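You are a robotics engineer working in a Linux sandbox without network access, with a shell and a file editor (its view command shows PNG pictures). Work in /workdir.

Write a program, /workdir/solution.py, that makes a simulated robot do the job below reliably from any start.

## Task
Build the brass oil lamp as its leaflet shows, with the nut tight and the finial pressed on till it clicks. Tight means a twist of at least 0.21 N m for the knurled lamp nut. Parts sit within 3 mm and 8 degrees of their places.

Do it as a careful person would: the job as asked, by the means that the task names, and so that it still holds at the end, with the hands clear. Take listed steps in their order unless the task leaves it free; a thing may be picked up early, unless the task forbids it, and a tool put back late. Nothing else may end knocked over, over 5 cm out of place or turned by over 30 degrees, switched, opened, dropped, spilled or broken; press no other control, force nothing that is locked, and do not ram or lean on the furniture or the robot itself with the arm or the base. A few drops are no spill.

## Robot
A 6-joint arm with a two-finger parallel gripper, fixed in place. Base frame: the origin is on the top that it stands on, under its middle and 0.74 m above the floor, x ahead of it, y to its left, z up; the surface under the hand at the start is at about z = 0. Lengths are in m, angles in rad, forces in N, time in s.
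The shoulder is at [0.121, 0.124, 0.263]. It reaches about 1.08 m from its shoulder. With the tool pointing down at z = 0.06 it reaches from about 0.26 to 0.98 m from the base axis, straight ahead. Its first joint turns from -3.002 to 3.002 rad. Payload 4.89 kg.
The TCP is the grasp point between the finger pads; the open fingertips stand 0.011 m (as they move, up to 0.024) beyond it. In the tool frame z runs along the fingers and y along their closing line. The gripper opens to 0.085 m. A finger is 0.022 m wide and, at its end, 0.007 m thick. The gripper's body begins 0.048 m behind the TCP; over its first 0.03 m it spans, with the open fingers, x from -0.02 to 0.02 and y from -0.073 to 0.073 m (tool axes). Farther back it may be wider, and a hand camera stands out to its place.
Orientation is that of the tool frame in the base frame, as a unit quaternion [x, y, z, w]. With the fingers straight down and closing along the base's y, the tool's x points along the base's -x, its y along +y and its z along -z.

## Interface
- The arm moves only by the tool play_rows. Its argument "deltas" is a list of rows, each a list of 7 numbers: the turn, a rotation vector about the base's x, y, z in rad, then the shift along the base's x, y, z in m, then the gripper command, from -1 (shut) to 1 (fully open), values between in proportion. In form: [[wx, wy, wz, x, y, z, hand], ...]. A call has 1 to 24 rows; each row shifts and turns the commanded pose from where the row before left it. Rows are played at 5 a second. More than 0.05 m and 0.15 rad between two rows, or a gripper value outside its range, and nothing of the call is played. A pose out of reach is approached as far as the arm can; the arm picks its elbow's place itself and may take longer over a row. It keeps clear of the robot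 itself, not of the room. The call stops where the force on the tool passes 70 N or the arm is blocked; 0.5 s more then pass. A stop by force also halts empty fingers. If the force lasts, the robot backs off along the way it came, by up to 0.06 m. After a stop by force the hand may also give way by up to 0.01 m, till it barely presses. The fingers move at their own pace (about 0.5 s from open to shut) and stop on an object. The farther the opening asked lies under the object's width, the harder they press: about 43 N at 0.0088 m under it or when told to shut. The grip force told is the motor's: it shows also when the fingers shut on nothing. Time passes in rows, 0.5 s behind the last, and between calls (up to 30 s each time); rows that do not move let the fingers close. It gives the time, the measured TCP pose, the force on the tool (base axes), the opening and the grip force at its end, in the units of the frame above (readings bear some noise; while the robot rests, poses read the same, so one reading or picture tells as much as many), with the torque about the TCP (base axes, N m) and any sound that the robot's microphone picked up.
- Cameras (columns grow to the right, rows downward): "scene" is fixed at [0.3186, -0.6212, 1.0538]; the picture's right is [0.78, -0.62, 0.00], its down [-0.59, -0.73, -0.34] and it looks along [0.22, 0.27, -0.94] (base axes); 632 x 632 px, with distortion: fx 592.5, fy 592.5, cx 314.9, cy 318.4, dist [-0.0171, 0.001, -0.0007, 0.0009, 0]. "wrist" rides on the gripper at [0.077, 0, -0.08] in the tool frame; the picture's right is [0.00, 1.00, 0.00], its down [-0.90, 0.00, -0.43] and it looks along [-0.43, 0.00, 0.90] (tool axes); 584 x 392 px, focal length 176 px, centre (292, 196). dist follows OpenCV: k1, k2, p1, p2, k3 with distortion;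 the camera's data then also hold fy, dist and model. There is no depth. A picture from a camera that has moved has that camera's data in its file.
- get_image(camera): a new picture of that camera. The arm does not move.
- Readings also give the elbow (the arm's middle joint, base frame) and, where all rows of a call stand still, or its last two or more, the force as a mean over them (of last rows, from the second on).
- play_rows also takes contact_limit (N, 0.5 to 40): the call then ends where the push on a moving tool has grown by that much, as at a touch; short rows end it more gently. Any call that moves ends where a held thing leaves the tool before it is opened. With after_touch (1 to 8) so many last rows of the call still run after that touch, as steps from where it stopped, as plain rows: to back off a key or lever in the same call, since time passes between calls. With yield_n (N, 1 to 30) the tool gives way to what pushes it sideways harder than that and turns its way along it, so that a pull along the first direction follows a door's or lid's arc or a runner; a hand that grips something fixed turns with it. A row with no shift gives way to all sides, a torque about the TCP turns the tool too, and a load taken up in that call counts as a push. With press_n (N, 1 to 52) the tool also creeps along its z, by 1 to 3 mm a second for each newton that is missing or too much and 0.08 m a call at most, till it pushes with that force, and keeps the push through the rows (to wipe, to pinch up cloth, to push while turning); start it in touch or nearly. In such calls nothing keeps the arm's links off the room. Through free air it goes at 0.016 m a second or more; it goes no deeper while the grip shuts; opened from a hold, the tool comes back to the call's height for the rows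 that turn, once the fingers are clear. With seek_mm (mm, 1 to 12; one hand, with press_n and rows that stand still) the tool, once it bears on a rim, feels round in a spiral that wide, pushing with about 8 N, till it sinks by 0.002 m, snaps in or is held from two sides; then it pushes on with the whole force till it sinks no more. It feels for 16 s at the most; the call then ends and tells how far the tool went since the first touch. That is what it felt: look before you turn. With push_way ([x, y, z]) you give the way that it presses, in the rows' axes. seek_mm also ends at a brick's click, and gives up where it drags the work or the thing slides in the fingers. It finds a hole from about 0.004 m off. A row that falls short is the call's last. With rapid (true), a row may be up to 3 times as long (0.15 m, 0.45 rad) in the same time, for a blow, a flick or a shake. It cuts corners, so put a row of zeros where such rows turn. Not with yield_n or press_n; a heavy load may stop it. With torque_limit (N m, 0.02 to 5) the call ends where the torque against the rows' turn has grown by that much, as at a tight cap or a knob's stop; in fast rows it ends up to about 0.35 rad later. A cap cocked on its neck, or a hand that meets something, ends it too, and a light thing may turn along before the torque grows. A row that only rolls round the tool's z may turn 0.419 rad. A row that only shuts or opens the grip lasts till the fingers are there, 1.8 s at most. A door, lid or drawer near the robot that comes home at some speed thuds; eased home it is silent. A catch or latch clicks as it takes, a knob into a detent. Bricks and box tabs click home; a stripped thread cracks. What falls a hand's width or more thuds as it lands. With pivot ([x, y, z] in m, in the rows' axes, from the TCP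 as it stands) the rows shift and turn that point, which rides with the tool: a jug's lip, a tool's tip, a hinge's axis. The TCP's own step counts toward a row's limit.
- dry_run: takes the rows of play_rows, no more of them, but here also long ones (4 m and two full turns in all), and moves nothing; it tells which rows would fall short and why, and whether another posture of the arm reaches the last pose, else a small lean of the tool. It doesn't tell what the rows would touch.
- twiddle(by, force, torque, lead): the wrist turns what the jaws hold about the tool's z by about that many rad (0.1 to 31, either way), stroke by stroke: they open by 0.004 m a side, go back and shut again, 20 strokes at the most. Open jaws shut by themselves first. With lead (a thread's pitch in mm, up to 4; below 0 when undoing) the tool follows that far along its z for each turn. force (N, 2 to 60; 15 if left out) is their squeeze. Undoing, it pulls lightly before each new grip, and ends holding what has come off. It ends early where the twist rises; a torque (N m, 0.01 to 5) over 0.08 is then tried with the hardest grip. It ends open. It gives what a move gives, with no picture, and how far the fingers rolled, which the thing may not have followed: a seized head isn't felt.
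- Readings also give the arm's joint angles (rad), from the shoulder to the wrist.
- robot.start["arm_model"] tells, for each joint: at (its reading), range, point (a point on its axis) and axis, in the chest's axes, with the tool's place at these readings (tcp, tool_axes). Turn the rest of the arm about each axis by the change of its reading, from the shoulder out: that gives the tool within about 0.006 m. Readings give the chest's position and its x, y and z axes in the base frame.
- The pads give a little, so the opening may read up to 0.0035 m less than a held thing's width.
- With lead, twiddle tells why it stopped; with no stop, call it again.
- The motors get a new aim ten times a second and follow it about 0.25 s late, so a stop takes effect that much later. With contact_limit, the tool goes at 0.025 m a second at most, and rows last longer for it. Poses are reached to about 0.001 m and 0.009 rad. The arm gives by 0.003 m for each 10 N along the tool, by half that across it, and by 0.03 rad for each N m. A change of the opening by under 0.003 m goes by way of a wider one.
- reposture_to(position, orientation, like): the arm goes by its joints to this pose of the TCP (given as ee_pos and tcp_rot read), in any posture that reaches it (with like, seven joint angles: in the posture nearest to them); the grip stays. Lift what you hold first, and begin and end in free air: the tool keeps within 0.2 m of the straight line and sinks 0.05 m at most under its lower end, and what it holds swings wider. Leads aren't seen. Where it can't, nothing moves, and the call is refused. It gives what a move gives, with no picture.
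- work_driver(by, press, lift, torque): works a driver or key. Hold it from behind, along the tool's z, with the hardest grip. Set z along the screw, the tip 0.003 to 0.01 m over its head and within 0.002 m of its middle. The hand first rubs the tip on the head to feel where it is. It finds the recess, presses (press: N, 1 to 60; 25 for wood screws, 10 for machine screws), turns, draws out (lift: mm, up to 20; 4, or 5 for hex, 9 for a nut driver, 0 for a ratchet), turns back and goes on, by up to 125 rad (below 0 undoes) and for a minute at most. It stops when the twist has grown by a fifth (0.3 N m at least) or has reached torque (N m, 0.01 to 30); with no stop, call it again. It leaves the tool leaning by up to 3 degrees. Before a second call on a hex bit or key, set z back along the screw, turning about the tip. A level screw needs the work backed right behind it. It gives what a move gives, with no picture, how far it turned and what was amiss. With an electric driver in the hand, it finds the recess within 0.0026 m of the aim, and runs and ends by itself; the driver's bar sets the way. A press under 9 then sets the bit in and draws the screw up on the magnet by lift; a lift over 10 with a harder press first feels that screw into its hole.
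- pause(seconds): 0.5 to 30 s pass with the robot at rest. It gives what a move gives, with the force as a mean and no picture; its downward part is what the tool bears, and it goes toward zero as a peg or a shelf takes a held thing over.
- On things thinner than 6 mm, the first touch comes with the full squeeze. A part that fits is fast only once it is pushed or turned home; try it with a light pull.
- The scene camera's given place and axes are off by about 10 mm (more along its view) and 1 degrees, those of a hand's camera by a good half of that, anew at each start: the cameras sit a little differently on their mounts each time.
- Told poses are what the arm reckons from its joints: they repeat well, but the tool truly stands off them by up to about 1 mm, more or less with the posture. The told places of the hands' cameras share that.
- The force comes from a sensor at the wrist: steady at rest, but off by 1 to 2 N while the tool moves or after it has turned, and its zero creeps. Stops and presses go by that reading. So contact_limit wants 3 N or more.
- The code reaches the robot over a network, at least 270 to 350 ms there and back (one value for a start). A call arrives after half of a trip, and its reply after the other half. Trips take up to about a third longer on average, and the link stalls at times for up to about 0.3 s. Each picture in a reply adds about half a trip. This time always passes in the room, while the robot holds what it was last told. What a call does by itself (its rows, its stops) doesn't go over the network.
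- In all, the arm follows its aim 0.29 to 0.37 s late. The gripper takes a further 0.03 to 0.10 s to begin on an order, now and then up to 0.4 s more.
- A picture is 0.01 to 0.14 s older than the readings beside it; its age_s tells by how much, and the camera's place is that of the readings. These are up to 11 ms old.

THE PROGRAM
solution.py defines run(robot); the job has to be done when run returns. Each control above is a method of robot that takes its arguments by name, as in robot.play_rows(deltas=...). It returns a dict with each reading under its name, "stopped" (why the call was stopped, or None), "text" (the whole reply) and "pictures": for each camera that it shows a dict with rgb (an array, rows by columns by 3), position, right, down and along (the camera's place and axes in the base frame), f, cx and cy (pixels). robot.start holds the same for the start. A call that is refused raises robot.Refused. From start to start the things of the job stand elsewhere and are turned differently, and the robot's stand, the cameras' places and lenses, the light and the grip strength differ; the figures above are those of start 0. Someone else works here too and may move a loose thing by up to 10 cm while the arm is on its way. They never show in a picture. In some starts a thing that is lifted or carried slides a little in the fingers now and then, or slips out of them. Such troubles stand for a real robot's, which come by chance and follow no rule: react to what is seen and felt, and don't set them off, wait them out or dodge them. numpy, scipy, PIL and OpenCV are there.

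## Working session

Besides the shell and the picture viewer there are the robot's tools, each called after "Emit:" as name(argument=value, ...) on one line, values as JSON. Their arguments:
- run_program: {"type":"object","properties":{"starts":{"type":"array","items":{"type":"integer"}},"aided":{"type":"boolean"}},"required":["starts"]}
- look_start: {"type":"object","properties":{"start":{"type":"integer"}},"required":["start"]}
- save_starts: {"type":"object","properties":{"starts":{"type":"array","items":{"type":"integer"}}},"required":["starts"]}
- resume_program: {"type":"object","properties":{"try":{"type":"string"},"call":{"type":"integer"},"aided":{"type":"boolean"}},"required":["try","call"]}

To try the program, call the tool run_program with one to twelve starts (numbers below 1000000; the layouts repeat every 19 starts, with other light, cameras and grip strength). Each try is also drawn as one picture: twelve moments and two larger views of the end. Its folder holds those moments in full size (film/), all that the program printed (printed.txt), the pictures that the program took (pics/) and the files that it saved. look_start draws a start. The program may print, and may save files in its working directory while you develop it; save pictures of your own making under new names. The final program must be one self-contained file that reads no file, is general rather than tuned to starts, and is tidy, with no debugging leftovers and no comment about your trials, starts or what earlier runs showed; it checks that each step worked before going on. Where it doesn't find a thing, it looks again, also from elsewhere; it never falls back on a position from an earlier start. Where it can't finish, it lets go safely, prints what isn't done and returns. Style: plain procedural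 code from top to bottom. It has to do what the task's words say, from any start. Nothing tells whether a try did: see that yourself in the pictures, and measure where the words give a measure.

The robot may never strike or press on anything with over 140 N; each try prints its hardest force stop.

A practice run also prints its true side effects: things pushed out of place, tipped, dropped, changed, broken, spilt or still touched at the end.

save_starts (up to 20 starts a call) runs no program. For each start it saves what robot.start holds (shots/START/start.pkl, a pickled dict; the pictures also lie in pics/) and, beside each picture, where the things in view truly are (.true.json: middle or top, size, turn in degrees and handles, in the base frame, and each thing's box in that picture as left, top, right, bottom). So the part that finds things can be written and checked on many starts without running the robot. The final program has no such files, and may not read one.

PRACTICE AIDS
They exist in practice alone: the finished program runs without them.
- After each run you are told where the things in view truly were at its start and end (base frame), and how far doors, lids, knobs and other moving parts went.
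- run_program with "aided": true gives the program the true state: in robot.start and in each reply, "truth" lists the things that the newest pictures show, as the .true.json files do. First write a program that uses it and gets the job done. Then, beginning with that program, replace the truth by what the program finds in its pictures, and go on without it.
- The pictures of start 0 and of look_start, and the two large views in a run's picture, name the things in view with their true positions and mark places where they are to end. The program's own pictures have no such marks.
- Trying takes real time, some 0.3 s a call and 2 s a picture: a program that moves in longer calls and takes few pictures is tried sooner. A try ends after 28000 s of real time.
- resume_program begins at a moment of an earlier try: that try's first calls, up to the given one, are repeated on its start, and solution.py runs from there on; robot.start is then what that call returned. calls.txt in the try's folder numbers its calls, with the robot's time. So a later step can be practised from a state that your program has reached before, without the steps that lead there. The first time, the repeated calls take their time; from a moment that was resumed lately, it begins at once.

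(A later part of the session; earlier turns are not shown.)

```bash
cd /workdir && wc -l src/*.py
```

```text
  344 src/a_arm.py
  445 src/b_eye.py
  645 src/c_job.py
   73 src/dev.py
 1507 total
```

```bash
cd /workdir && cat src/a_arm.py src/dev.py mk.sh
```

```text
"""Build the brass oil lamp.

The hand camera finds the parts and the rod. Each part is taken with its axis upright, lowered to its seat and
only then let go. Low on the rod the hand leans, so that the rod passes beside it.

A stance is (x, y, z, yaw, lean): the place of the TCP, the bearing of the hand's camera side, and how far the
hand leans to that side. The fingers always close along a level line.
"""
import re
from collections import Counter, namedtuple
from contextlib import suppress
from types import SimpleNamespace

import cv2
import numpy as np
from scipy.optimize import least_squares, linear_sum_assignment
from scipy.spatial.transform import Rotation

UP = np.array([0.0, 0.0, 1.0])


def kind(tint, outline, hole, width, waist, tips):
    """Shape of a part, given in mm: rings (radius, height) of its outline, whether it has a hole on top, and the
    width at which, the height at which and the height down to which the fingers take it."""
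    outline = np.array(outline) / 1000
    return SimpleNamespace(tint=tint, outline=outline, hole=hole, width=width / 1000, waist=waist / 1000,
                           tips=tips / 1000, radius=outline[:, 0].max(), height=outline[:, 1].max())


KINDS = {
    "foot": kind("brass", [(59.5, 0), (60, 5), (45, 15), (30, 22), (12, 26)], False, 120, 5, 2),
    "collar": kind("brass", [(23.5, 0), (23.5, 7.5), (11.5, 14)], True, 48, 6, 2.5),
    "large baluster": kind("brass", [(10, 0), (14.5, 5), (18.5, 13), (19, 19), (15.5, 27), (11, 32)], True, 40, 16, 6),
    "large tier": kind("brass", [(73.5, 0), (74, 4), (12, 16)], True, 24, 12, 5.5),
    "cup": kind("brass", [(10, 0), (16.5, 18.5), (17.2, 28)], False, 35, 24, 17),
    "red bead": kind("red", [(11, 0), (15.5, 5), (16, 11), (12.5, 17)], True, 32, 8.5, 2),
    "small baluster": kind("brass", [(10, 0), (13, 10), (13, 14), (10.5, 24)], True, 28, 12, 4),
    "small tier": kind("brass", [(51, 0), (51.5, 4), (12, 16)], True, 24, 12, 6),
    "green bead": kind("green", [(10.5, 0), (14.5, 6), (15, 11), (12, 17)], True, 32, 8.5, 3),
    "blue disc": kind("blue", [(21, 0), (21.2, 7.5), (10, 13.3)], True, 42, 5, 2),
    "nut": kind("brass", [(9, 0), (12.5, 3.5), (13.7, 13.2)], True, 29, 8, 3),
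    "finial": kind("brass", [(7.5, 0), (11, 14), (10.5, 20.5), (4.2, 30), (0.5, 34)], False, 24, 16, 8),
}
ROD_RADIUS, ROD_TOP, ROD_THREAD = 0.004, 0.2005, 0.029
HOLE_RADIUS, RIM_RADIUS, MARK_SEEN = 0.0042, 0.0168, 0.2
PINS = {"large tier": (6, 0.06), "small tier": (4, 0.04)}
REVERSIBLE = ("large baluster", "small baluster", "red bead", "green bead")
PLATE, PIN_TOP = 0.004, 0.013

SHOULDER = np.array([0.06, 0.0, 0.263])
UPPER_ARM, FOREARM, WRIST_SIDE, WRIST_OUT, TOOL_LENGTH = 0.425, 0.392, 0.134, 0.1, 0.242
FULL_OPENING, HALF_FINGER = 0.085, 0.011
FAR, WIDE_BERTH, TIGHTEST = 0.05, 0.03, -0.004

Post = namedtuple("Post", "x y radius top bottom", defaults=[-1.0])
MAST = Post(-0.09, -0.17, 0.03, 1.0)


class Trouble(Exception):
    """A step that could not be done."""


class NoWay(Trouble):
    """A place that the arm can't get to."""


# ---------------------------------------------------------------- the arm's shape

def unit(vectors):
    return vectors / np.linalg.norm(vectors, axis=-1, keepdims=True)


def bearing(angle):
    return np.stack([np.cos(angle), np.sin(angle), np.zeros_like(angle)], -1)


def wrap(angle):
    return (angle + np.pi) % (2 * np.pi) - np.pi


def attitude(yaw, lean):
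    """The tool's axes, as columns."""
    side, cos, sin = bearing(yaw), np.cos(lean)[..., None], np.sin(lean)[..., None]
    x, z = side * cos - UP * sin, -UP * cos - side * sin
    return np.stack([x, np.cross(z, x), z], -1)


def posture(stances):
    """Inverse kinematics: first joint, last joint, how far the stance lies within reach, and balls that cover the arm."""
    axes = attitude(stances[:, 3], stances[:, 4])
    x, z = axes[..., 0], axes[..., 2]
    wrist = stances[:, :3] - TOOL_LENGTH * z - SHOULDER
    spread = np.hypot(wrist[:, 0], wrist[:, 1])
    swing = np.arctan2(wrist[:, 1], wrist[:, 0]) - np.arcsin(np.minimum(WRIST_SIDE / spread, 1))
    ahead, left = bearing(swing), bearing(swing + np.pi / 2)
    out = unit(np.cross(z, left))
    joint = wrist - WRIST_OUT * out
    far, high = (joint * ahead).sum(1), joint[:, 2]
    bend = np.arccos(np.clip((far ** 2 + high ** 2 - UPPER_ARM ** 2 - FOREARM ** 2) / (2 * UPPER_ARM * FOREARM), -1, 1))
    pitch = np.arctan2(far, high) - np.arctan2(FOREARM * np.sin(bend), UPPER_ARM + FOREARM * np.cos(bend))
    roll = np.arctan2((x * np.cross(out, z)).sum(1), -(x * out).sum(1))
    span = np.hypot(far, high)
    slack = np.min([3 * (UPPER_ARM + FOREARM - 0.001 - span), span - 0.165, spread - 0.245, 0.4 * (pitch + 0.75),
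                    0.2 * (2.98 - abs(roll)), 0.2 * (2.9 - abs(swing)), np.hypot(*(stances[:, :2] - SHOULDER[:2]).T) - 0.19], 0)
    elbow = UPPER_ARM * (ahead * np.sin(pitch)[:, None] + UP * np.cos(pitch)[:, None])
    forearm_end = joint - WRIST_SIDE * left
    links = [(0.5 * elbow + 0.138 * left, elbow + 0.138 * left, 0.07), (elbow, forearm_end, 0.055),
             (0.2 * elbow + 0.8 * forearm_end - 0.02 * left, joint, 0.072), (joint - 0.02 * out, wrist + 0.02 * out, 0.06),
             (wrist - 0.03 * z, wrist + 0.07 * z, 0.055), (wrist + 0.07 * z, wrist + 0.118 * z, 0.044)]
    steps = np.linspace(0, 1, 7)[:, None]
    balls = np.concatenate([a[:, None] + steps * (b - a)[:, None] for a, b, _ in links], 1) + SHOULDER
    return swing, roll, slack, balls, np.repeat([radius for _, _, radius in links], len(steps))


def fingertip(opening):
    """How far the fingertips stand beyond the TCP."""
    return np.sqrt(0.0572 ** 2 - (opening / 2 - 0.0053) ** 2) - 0.0324


def block(low, high, step):
    ticks = [np.linspace(a, b, int(np.ceil((b - a) / step)) + 1) for a, b in zip(low, high)]
    return np.stack(np.meshgrid(*ticks), -1).reshape(-1, 3)


def hand_points(opening):
    """Points that fill the hand, in tool axes, each with the room that it needs round it."""
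    y, z = opening / 2, fingertip(opening)
    rings = block((0, 0, -0.12), (2 * np.pi, 0, -0.078), 0.25)
    pieces = [(block((-HALF_FINGER, y, z - 0.04), (HALF_FINGER, y + 0.008, z), 0.008), 0.0),
              (block((-0.02, y + 0.002, z - 0.055), (0.02, y + 0.03, z - 0.04), 0.015), 0.002),
              (block((-0.02, 0, -0.078), (0.02, 0.073, -0.048), 0.01)[::2], 0.0),
              (block((-0.02, 0, -0.048), (0.02, 0.01, -0.048), 0.005), -0.003),
              (0.0375 * bearing(rings[:, 0]) + rings[:, 2:] * UP, 0.0),
              (block((-0.052, 0, -0.118), (-0.034, 0.018, -0.075), 0.009), 0.0),
              (block((0.066, 0, -0.112), (0.095, 0.018, -0.075), 0.015), 0.004),
              (block((0.036, 0, -0.125), (0.07, 0.01, -0.105), 0.02), 0.004)]
    points = np.vstack([piece for piece, _ in pieces])
    room = np.concatenate([np.full(len(piece), need) for piece, need in pieces])
    return np.vstack([points, points * [1, -1, 1]]), np.tile(room, 2)


def upright(part):
    return part.axis[2] > 0.99


def post(part):
    """An upright cylinder round a part."""
    shape, (x, y, z) = KINDS[part.kind], part.place
    if abs(part.axis[2]) < 0.99:
        return Post(x, y, np.hypot(shape.radius, 0.4 * shape.height), z + 2 * shape.radius)
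    if part.kind in PINS and not part.loose:
        return Post(x, y, shape.radius, z + PIN_TOP, z)
    return Post(x, y, shape.radius, z + shape.height, z if part.kind == "cup" and not part.loose else -1.0)


def clearance(s, stances, opening, skip=None, load=None):
    """The smallest gap between the robot and the room in each stance; -1 where the stance is out of reach."""
    _, _, slack, balls, radii = posture(stances)
    result, reachable = np.full(len(stances), -1.0), slack > 0
    stances, balls = stances[reachable], balls[reachable]
    hand, room = hand_points(opening)
    if load is not None:
        hand, room = np.vstack([hand, load]), np.r_[room, np.zeros(len(load))]
    hand = stances[:, None, :3] + hand @ attitude(stances[:, 3], stances[:, 4]).transpose(0, 2, 1)
    points = np.concatenate([hand, balls], 1).astype(np.float32)
    x, y, z = np.ascontiguousarray(points.transpose(2, 0, 1))
    gaps = np.where(np.linalg.norm(points - stances[:, None, :3], axis=2) > 0.09, z, FAR).astype(np.float32)
    posts = [post(part) for part in s.parts if part is not skip] + s.posts + [MAST]
    if s.rod is not None:
        posts.append(Post(*s.rod[:2], ROD_RADIUS, ROD_TOP))
    for post_x, post_y, radius, top, bottom in posts:
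        near = (abs(x - post_x) < radius + 0.1) & (abs(y - post_y) < radius + 0.1) & (z < top + 0.1)
        beside, above = np.hypot(x[near] - post_x, y[near] - post_y) - radius, np.maximum(z[near] - top, bottom - z[near])
        gap = np.where((beside > 0) & (above > 0), np.hypot(beside, above), np.maximum(beside, above))
        gaps[near] = np.minimum(gaps[near], gap)
    for normals, offsets in s.solids:
        gaps = np.minimum(gaps, np.max([points @ normal - offset for normal, offset in zip(normals, offsets)], 0))
    result[reachable] = np.minimum((gaps - np.r_[room, radii]).min(1, initial=FAR), slack[reachable])
    return result


def solid(axes, origin, low, high):
    """A box with the given axes (rows), as the planes that bound it."""
    normals = np.vstack([axes, -axes])
    return normals.astype(np.float32), (normals @ origin + np.r_[high, np.negative(low)]).astype(np.float32)


# ---------------------------------------------------------------- moving

def tool_pose(s):
    return np.array(s.reply["ee_pos"]), Rotation.from_quat(s.reply["tcp_rot"]).as_matrix()


def present_stance(s):
    position, axes = tool_pose(s)
    return np.r_[position, np.arctan2(axes[0, 1], -axes[1, 1]), np.arctan2(-axes[2, 0], -axes[2, 2])]


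def moved(stances, offsets):
    return stances + offsets @ np.eye(3, 5)


def raised(stances, height):
    return moved(stances, height * UP)


def play(s, rows, **options):
    """Play rows of (turn, shift) with the present grip command; tell whether they all ran."""
    command = float(np.clip(2 * s.command / FULL_OPENING - 1, -1, 1))
    rows = [[float(value) for value in row] + [command] for row in rows]
    for first in range(0, len(rows), 24):
        s.reply = s.robot.play_rows(deltas=rows[first:first + 24], **options)
        if s.reply["stopped"]:
            return False
        if any("out of reach" in reading for reading in s.reply):
            raise NoWay("the arm does not reach there")
    return True


def shift(s, offset, step=0.03, **options):
    count = int(np.linalg.norm(offset) / step) + 1
    return play(s, [np.r_[0, 0, 0, offset / count]] * count, **options)


def set_fingers(s, opening):
    s.command = opening
    play(s, [np.zeros(6)] * 2)


def rows_through(s, stances):
    position, axes = tool_pose(s)
    rows = []
    for stance in stances:
        next_axes = attitude(stance[3], stance[4])
        rows.append(np.r_[Rotation.from_matrix(next_axes @ axes.T).as_rotvec(), stance[:3] - position])
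        position, axes = stance[:3], next_axes
    return rows


def to_polar(stance):
    """A stance about the first joint's axis, its yaw counted in whole turns as the last joint has it."""
    swing, roll = posture(stance[None])[:2]
    yaw = swing[0] - roll[0] + np.pi
    x, y = stance[:2] - SHOULDER[:2]
    return np.array([np.hypot(x, y), np.arctan2(y, x), stance[2], yaw + wrap(stance[3] - yaw), stance[4]])


def from_polar(polar):
    return np.c_[SHOULDER[:2] + polar[:, :1] * bearing(polar[:, 1])[:, :2], polar[:, 2:]]


def path_through(corners, fineness=1):
    """Stances through corners in polar form, `fineness` to a row; the hand slows down at each corner."""
    path = []
    for a, b in zip(corners, corners[1:]):
        change = abs(b - a)
        length = np.linalg.norm(change[:3] * [1, max(a[0], b[0]), 1])
        count = int(fineness * max(length / 0.04, np.hypot(*change[3:]) / 0.13))
        if length + change[3:].sum() > 0.002:
            steps = np.r_[np.arange(1, count + 2) / (count + 1), 1]
            path.append(from_polar(a + steps[:, None] * (b - a)))
    return np.vstack(path) if path else from_polar(corners[-1][None])


def lifted(polar, height):
    """The polar stance at no less than this height, drawn in as far as the reach demands."""
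    trials = np.tile(np.r_[polar[:2], max(height, polar[2]), polar[3:]], (40, 1))
    trials[:, 0] -= np.arange(40) * 0.005
    return trials[(posture(from_polar(trials))[2] > 0.01).argmax()]


def travel(s, goal, opening=None):
    """Go to a stance by a short way that keeps well clear of things; a part is carried no higher than need be."""
    start, end = to_polar(present_stance(s)), to_polar(goal)
    width = max(s.reply["grip_width"], opening or 0)
    tightest = clearance(s, np.array([present_stance(s), goal]), width, s.held, s.load)
    ways = [[start, end]] + [[start, lifted(start, height), lifted(end, height), end]
                             for height in (0.12, 0.19, 0.26, 0.32, 0.4)]
    for _ in range(60):
        scatter = s.random.uniform(-1, 1, (2, 5)) * [0.12, 0.2, 0, 0, 0]
        heights = s.random.uniform(0.1, 0.42, 2)
        ways.append([start, lifted(start + scatter[0], heights[0]), lifted(end + scatter[1], heights[1]), end])
    best_cost, best_gap, best = np.inf, -1, None
    for number, corners in enumerate(ways):
        path = path_through(corners, 3)
        gaps = clearance(s, path, width, s.held, s.load)
        cost = (np.maximum(WIDE_BERTH - gaps, 0) ** 2 + 2e-6 + 1e-4 * path[:, 2] ** 2 * (s.held is not None)).sum()
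        if cost < best_cost and gaps.min() > min(tightest[0] - 0.002, max(tightest[1], TIGHTEST) - 0.002, 0):
            best_cost, best_gap, best = cost, gaps.min(), corners
        if best_gap >= WIDE_BERTH or (number >= 5 and best_gap > min(0.8 * tightest.min(), tightest.min() - 0.001, 0.015)):
            break
    if best is None:
        raise NoWay("no clear way for the arm")
    s.command = s.command if opening is None else opening
    if not play(s, rows_through(s, path_through(best))):
        raise Trouble(f"the arm was stopped on its way ({s.reply['stopped']})")


def settle(s, goal, within=0.0004):
    """Close in on a nearby stance. The arm ignores tiny steps, so each correction rides on a short lift."""
    for gain in (1, 1, 0.7, 0.6, 0.5):
        row = rows_through(s, [goal])[0]
        if np.linalg.norm(row[3:5]) < within and abs(row[5]) < 0.001 and np.linalg.norm(row[:3]) < 0.012:
            return
        lift = np.r_[0, 0, 0, 0.008 * UP]
        count = int(max(np.linalg.norm(row[3:]) / 0.03, np.linalg.norm(row[:3]) / 0.1)) + 1
        play(s, [(gain * row + lift) / count] * count + [np.zeros(6), -lift])


# ---------------------------------------------------------------- choosing how to hold a part

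YAWS = np.radians(np.arange(0, 360, 7.5))
LEANS = np.radians([0, 6, 12, 18, 24, 30, 36, 39, 42, 46, 50])
SWING = (-1.1, 0.81)


def pinching_stances(point, width, depth, yaws, lean):
    """Stances in which the pads meet a thing of this width at `point` and reach down by `depth` below it."""
    cos, sin, tip = np.cos(lean), abs(np.sin(lean)), fingertip(width)
    near = depth * sin / cos
    far = min(depth * cos / max(sin, 1e-6), 2 * HALF_FINGER / cos - near)
    along = (HALF_FINGER * cos - tip * sin + (near - far) / 2) * np.sign(lean)
    height = HALF_FINGER * sin + tip * cos - depth
    return np.c_[point - along * bearing(yaws) + height * UP, yaws, np.full(len(yaws), lean)]


def holding_stances(name, place, yaws, lean):
    """Stances in which the pads meet the waist of an upright part whose underside is at `place`."""
    shape = KINDS[name]
    return pinching_stances(place + shape.waist * UP, shape.width, shape.waist - shape.tips, yaws, lean)


def best_holds(s, part, place, opening, rises, leans=LEANS):
    """For each lean: the stance with most room for holding the part at `place` and straight above, and that room."""
    holds = []
    for lean in leans:
        stances = holding_stances(part.kind, place, YAWS, lean)
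        gaps = clearance(s, stances, opening, part)
        for rise in rises:
            free = gaps > 0
            gaps[free] = np.minimum(gaps[free], clearance(s, raised(stances[free], rise), opening, part))
        scores = np.minimum(gaps, 0.008) + 0.1 * np.minimum(gaps, 0.03) - 0.0008 * abs(posture(stances)[1] - s.roll)
        holds.append((gaps[scores.argmax()], stances[scores.argmax()]))
    return holds


import json, pickle, os, time, functools, sys, traceback
class Proxy:
    def __init__(s, robot, first=0):
        s._r=robot; s.start=robot.start; s.Refused=robot.Refused; s.n=first; s.f=open('log.jsonl','w'); s.tag=''; s.truth=None
    def __getattr__(s, name):
        def call(**kw):
            r=getattr(s._r,name)(**kw); s.n+=1
            if r.get('truth'): s.truth=r['truth']
            d={k:v for k,v in r.items() if k not in('pictures','text','chest position','chest axes','elbow')}
            if name not in('play_rows','get_image'): d['text']=r['text']
            fr=sys._getframe(1); tag=[]
            while fr and len(tag)<4:
                if fr.f_code.co_name not in('play','shift','take_view','wrapper','<listcomp>','run','_run','add_part'): tag.append(fr.f_code.co_name)
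                if fr.f_code.co_name in('add_part','run'): break
                fr=fr.f_back
            if r.get('heard'): note('HEARD',r['heard'],tag)
            s.f.write(json.dumps(dict(n=s.n,call=name,tag=s.tag+':'+'<'.join(tag),kw={k:(np.sum(v,0).round(4).tolist()+[len(v)] if k=='deltas' else v) for k,v in kw.items()},r=d),default=str)+'\n'); s.f.flush()
            return r
        return call
PX=None
def note(*a):
    with open('notes.txt','a') as f: print(PX.n,*[np.round(x,2).tolist() if isinstance(x,(np.ndarray,float,np.floating)) else x for x in a],file=f)
def save(s):
    st={k:v for k,v in vars(s).items() if k not in('robot','reply')}
    for p in st['parts']+[q for q in [st.get('chosen')] if q]: p.sightings=[]
    st['posts']=[tuple(p) for p in st['posts']]
    pickle.dump(st,open(f'state{s.robot.n}.pkl','wb'))
def after(name,fn):
    g=globals(); f=g[name]
    @functools.wraps(f)
    def wrapper(*a,**k):
        r=f(*a,**k)
        try: fn(r,*a,**k)
        except Exception as e: note('devfail',name,repr(e))
        return r
    g[name]=wrapper
after('calibrate',lambda r,s,*a:note('mount',s.mount*1000))
after('survey',lambda r,s:note('survey',[(p.kind[:7],round(float(p.score),2)) for p in s.parts if p.loose and p.score<.7],'found',sum(p.loose for p in s.parts),'of',len(s.needed),'missing',missing(s)))
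after('match_pose',lambda p,*a:p.score>.55 and note('  pose',p.kind,p.place[:2]*1000,np.degrees([p.tilt,p.turn]),p.score))
after('inspect',lambda r,s,t,p,rad:note('inspected',t,p[:2]*1000,rad*1000))
after('set_out',lambda r,s,p:note('set out',p.kind,p.place[:2]*1000,np.degrees(s.taken_at[3:]),np.degrees(present_stance(s)[3:])))
after('match_rod',lambda r,s,v,p,reach:note('  rod',(r[0]-p)[:2]*1000,r[1]))
after('measure_rod',lambda r,s:note('rod at',s.rod[:2]*1000))
after('pin_angle',lambda r,*a:note('pins',np.degrees(r[0]),r[1]))
after('plan',lambda r,s,part,*a:note('plan',part.kind,part.place[:2]*1000,'room',r[0]*1000,'lean',np.degrees(r[1][4]),'yaws',np.degrees([r[1][3],r[2][3]])))
after('locate',lambda r,s,part,h:note('  located',part.place[:2]*1000,'by',(r-h)[:2]*1000,len(part.sightings)))
after('offset_in_view',lambda r,*a:note('  offset',r))
after('unmoved',lambda r,*a:r or note('  MOVED in hand'))
after('lift',lambda r,s,*a:note('  picked w',s.width*1000,'grip',s.grip*1000))
after('push_down',lambda r,s,h,l,*a:note('  push',l,r,'left',(tool_pose(s)[0][2]-h)*1000,'F',s.reply['wrist_force']))
_add=add_part
def add_part(s,name):
    s.robot.tag=name; save(s); note('==',name,'t',s.reply['time'],'cpu',round(time.process_time())); _add(s,name)
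_print=print
def print(*a,**k):
    if 'file' not in k: note('PRINT',*a)
    _print(*a,**k)
_run=run
def run(robot):
    global PX
    def when(c): return [d['r']['time'] for d in map(json.loads,open(f"/workdir/runs/{c['try']}/log.jsonl")) if d['n']<=c['call'] and 'time' in d['r']][-1]
    cfg=min(json.load(open('/workdir/resume.json')),key=lambda c:abs(when(c)-robot.start['time'])) if robot.start['time']>1 else None
    PX=Proxy(robot,cfg['call'] if cfg else 0)
    if not cfg: return _run(PX)
    s=SimpleNamespace(**pickle.load(open(f"/workdir/runs/{cfg['try']}/state{cfg.get('state',cfg['call'])}.pkl",'rb'))); s.robot=PX; s.reply=robot.start
    s.posts=[Post(*p) for p in s.posts]; s.command=s.reply['grip_width']
    if cfg.get('leaflet'): s.solids[1][1][[1,4]]-=.008
    play(s,[np.zeros(6)])
    try:
        for name in ORDER[len(ORDER)-len(s.needed):][:cfg.get('steps',99)]: add_part(s,name)
    except Trouble as t: print('Stopped',t)
#!/bin/bash
cd /workdir
if [ "$1" = final ]; then cat src/a_arm.py src/b_eye.py src/c_job.py > solution.py; else cat src/a_arm.py src/b_eye.py src/c_job.py src/dev.py > solution.py; fi
python -m pyflakes solution.py 2>/dev/null | grep -v "imported but\|redefinition\|multiple imports"; python -c "import ast;ast.parse(open('solution.py').read())"; wc -l solution.py
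```

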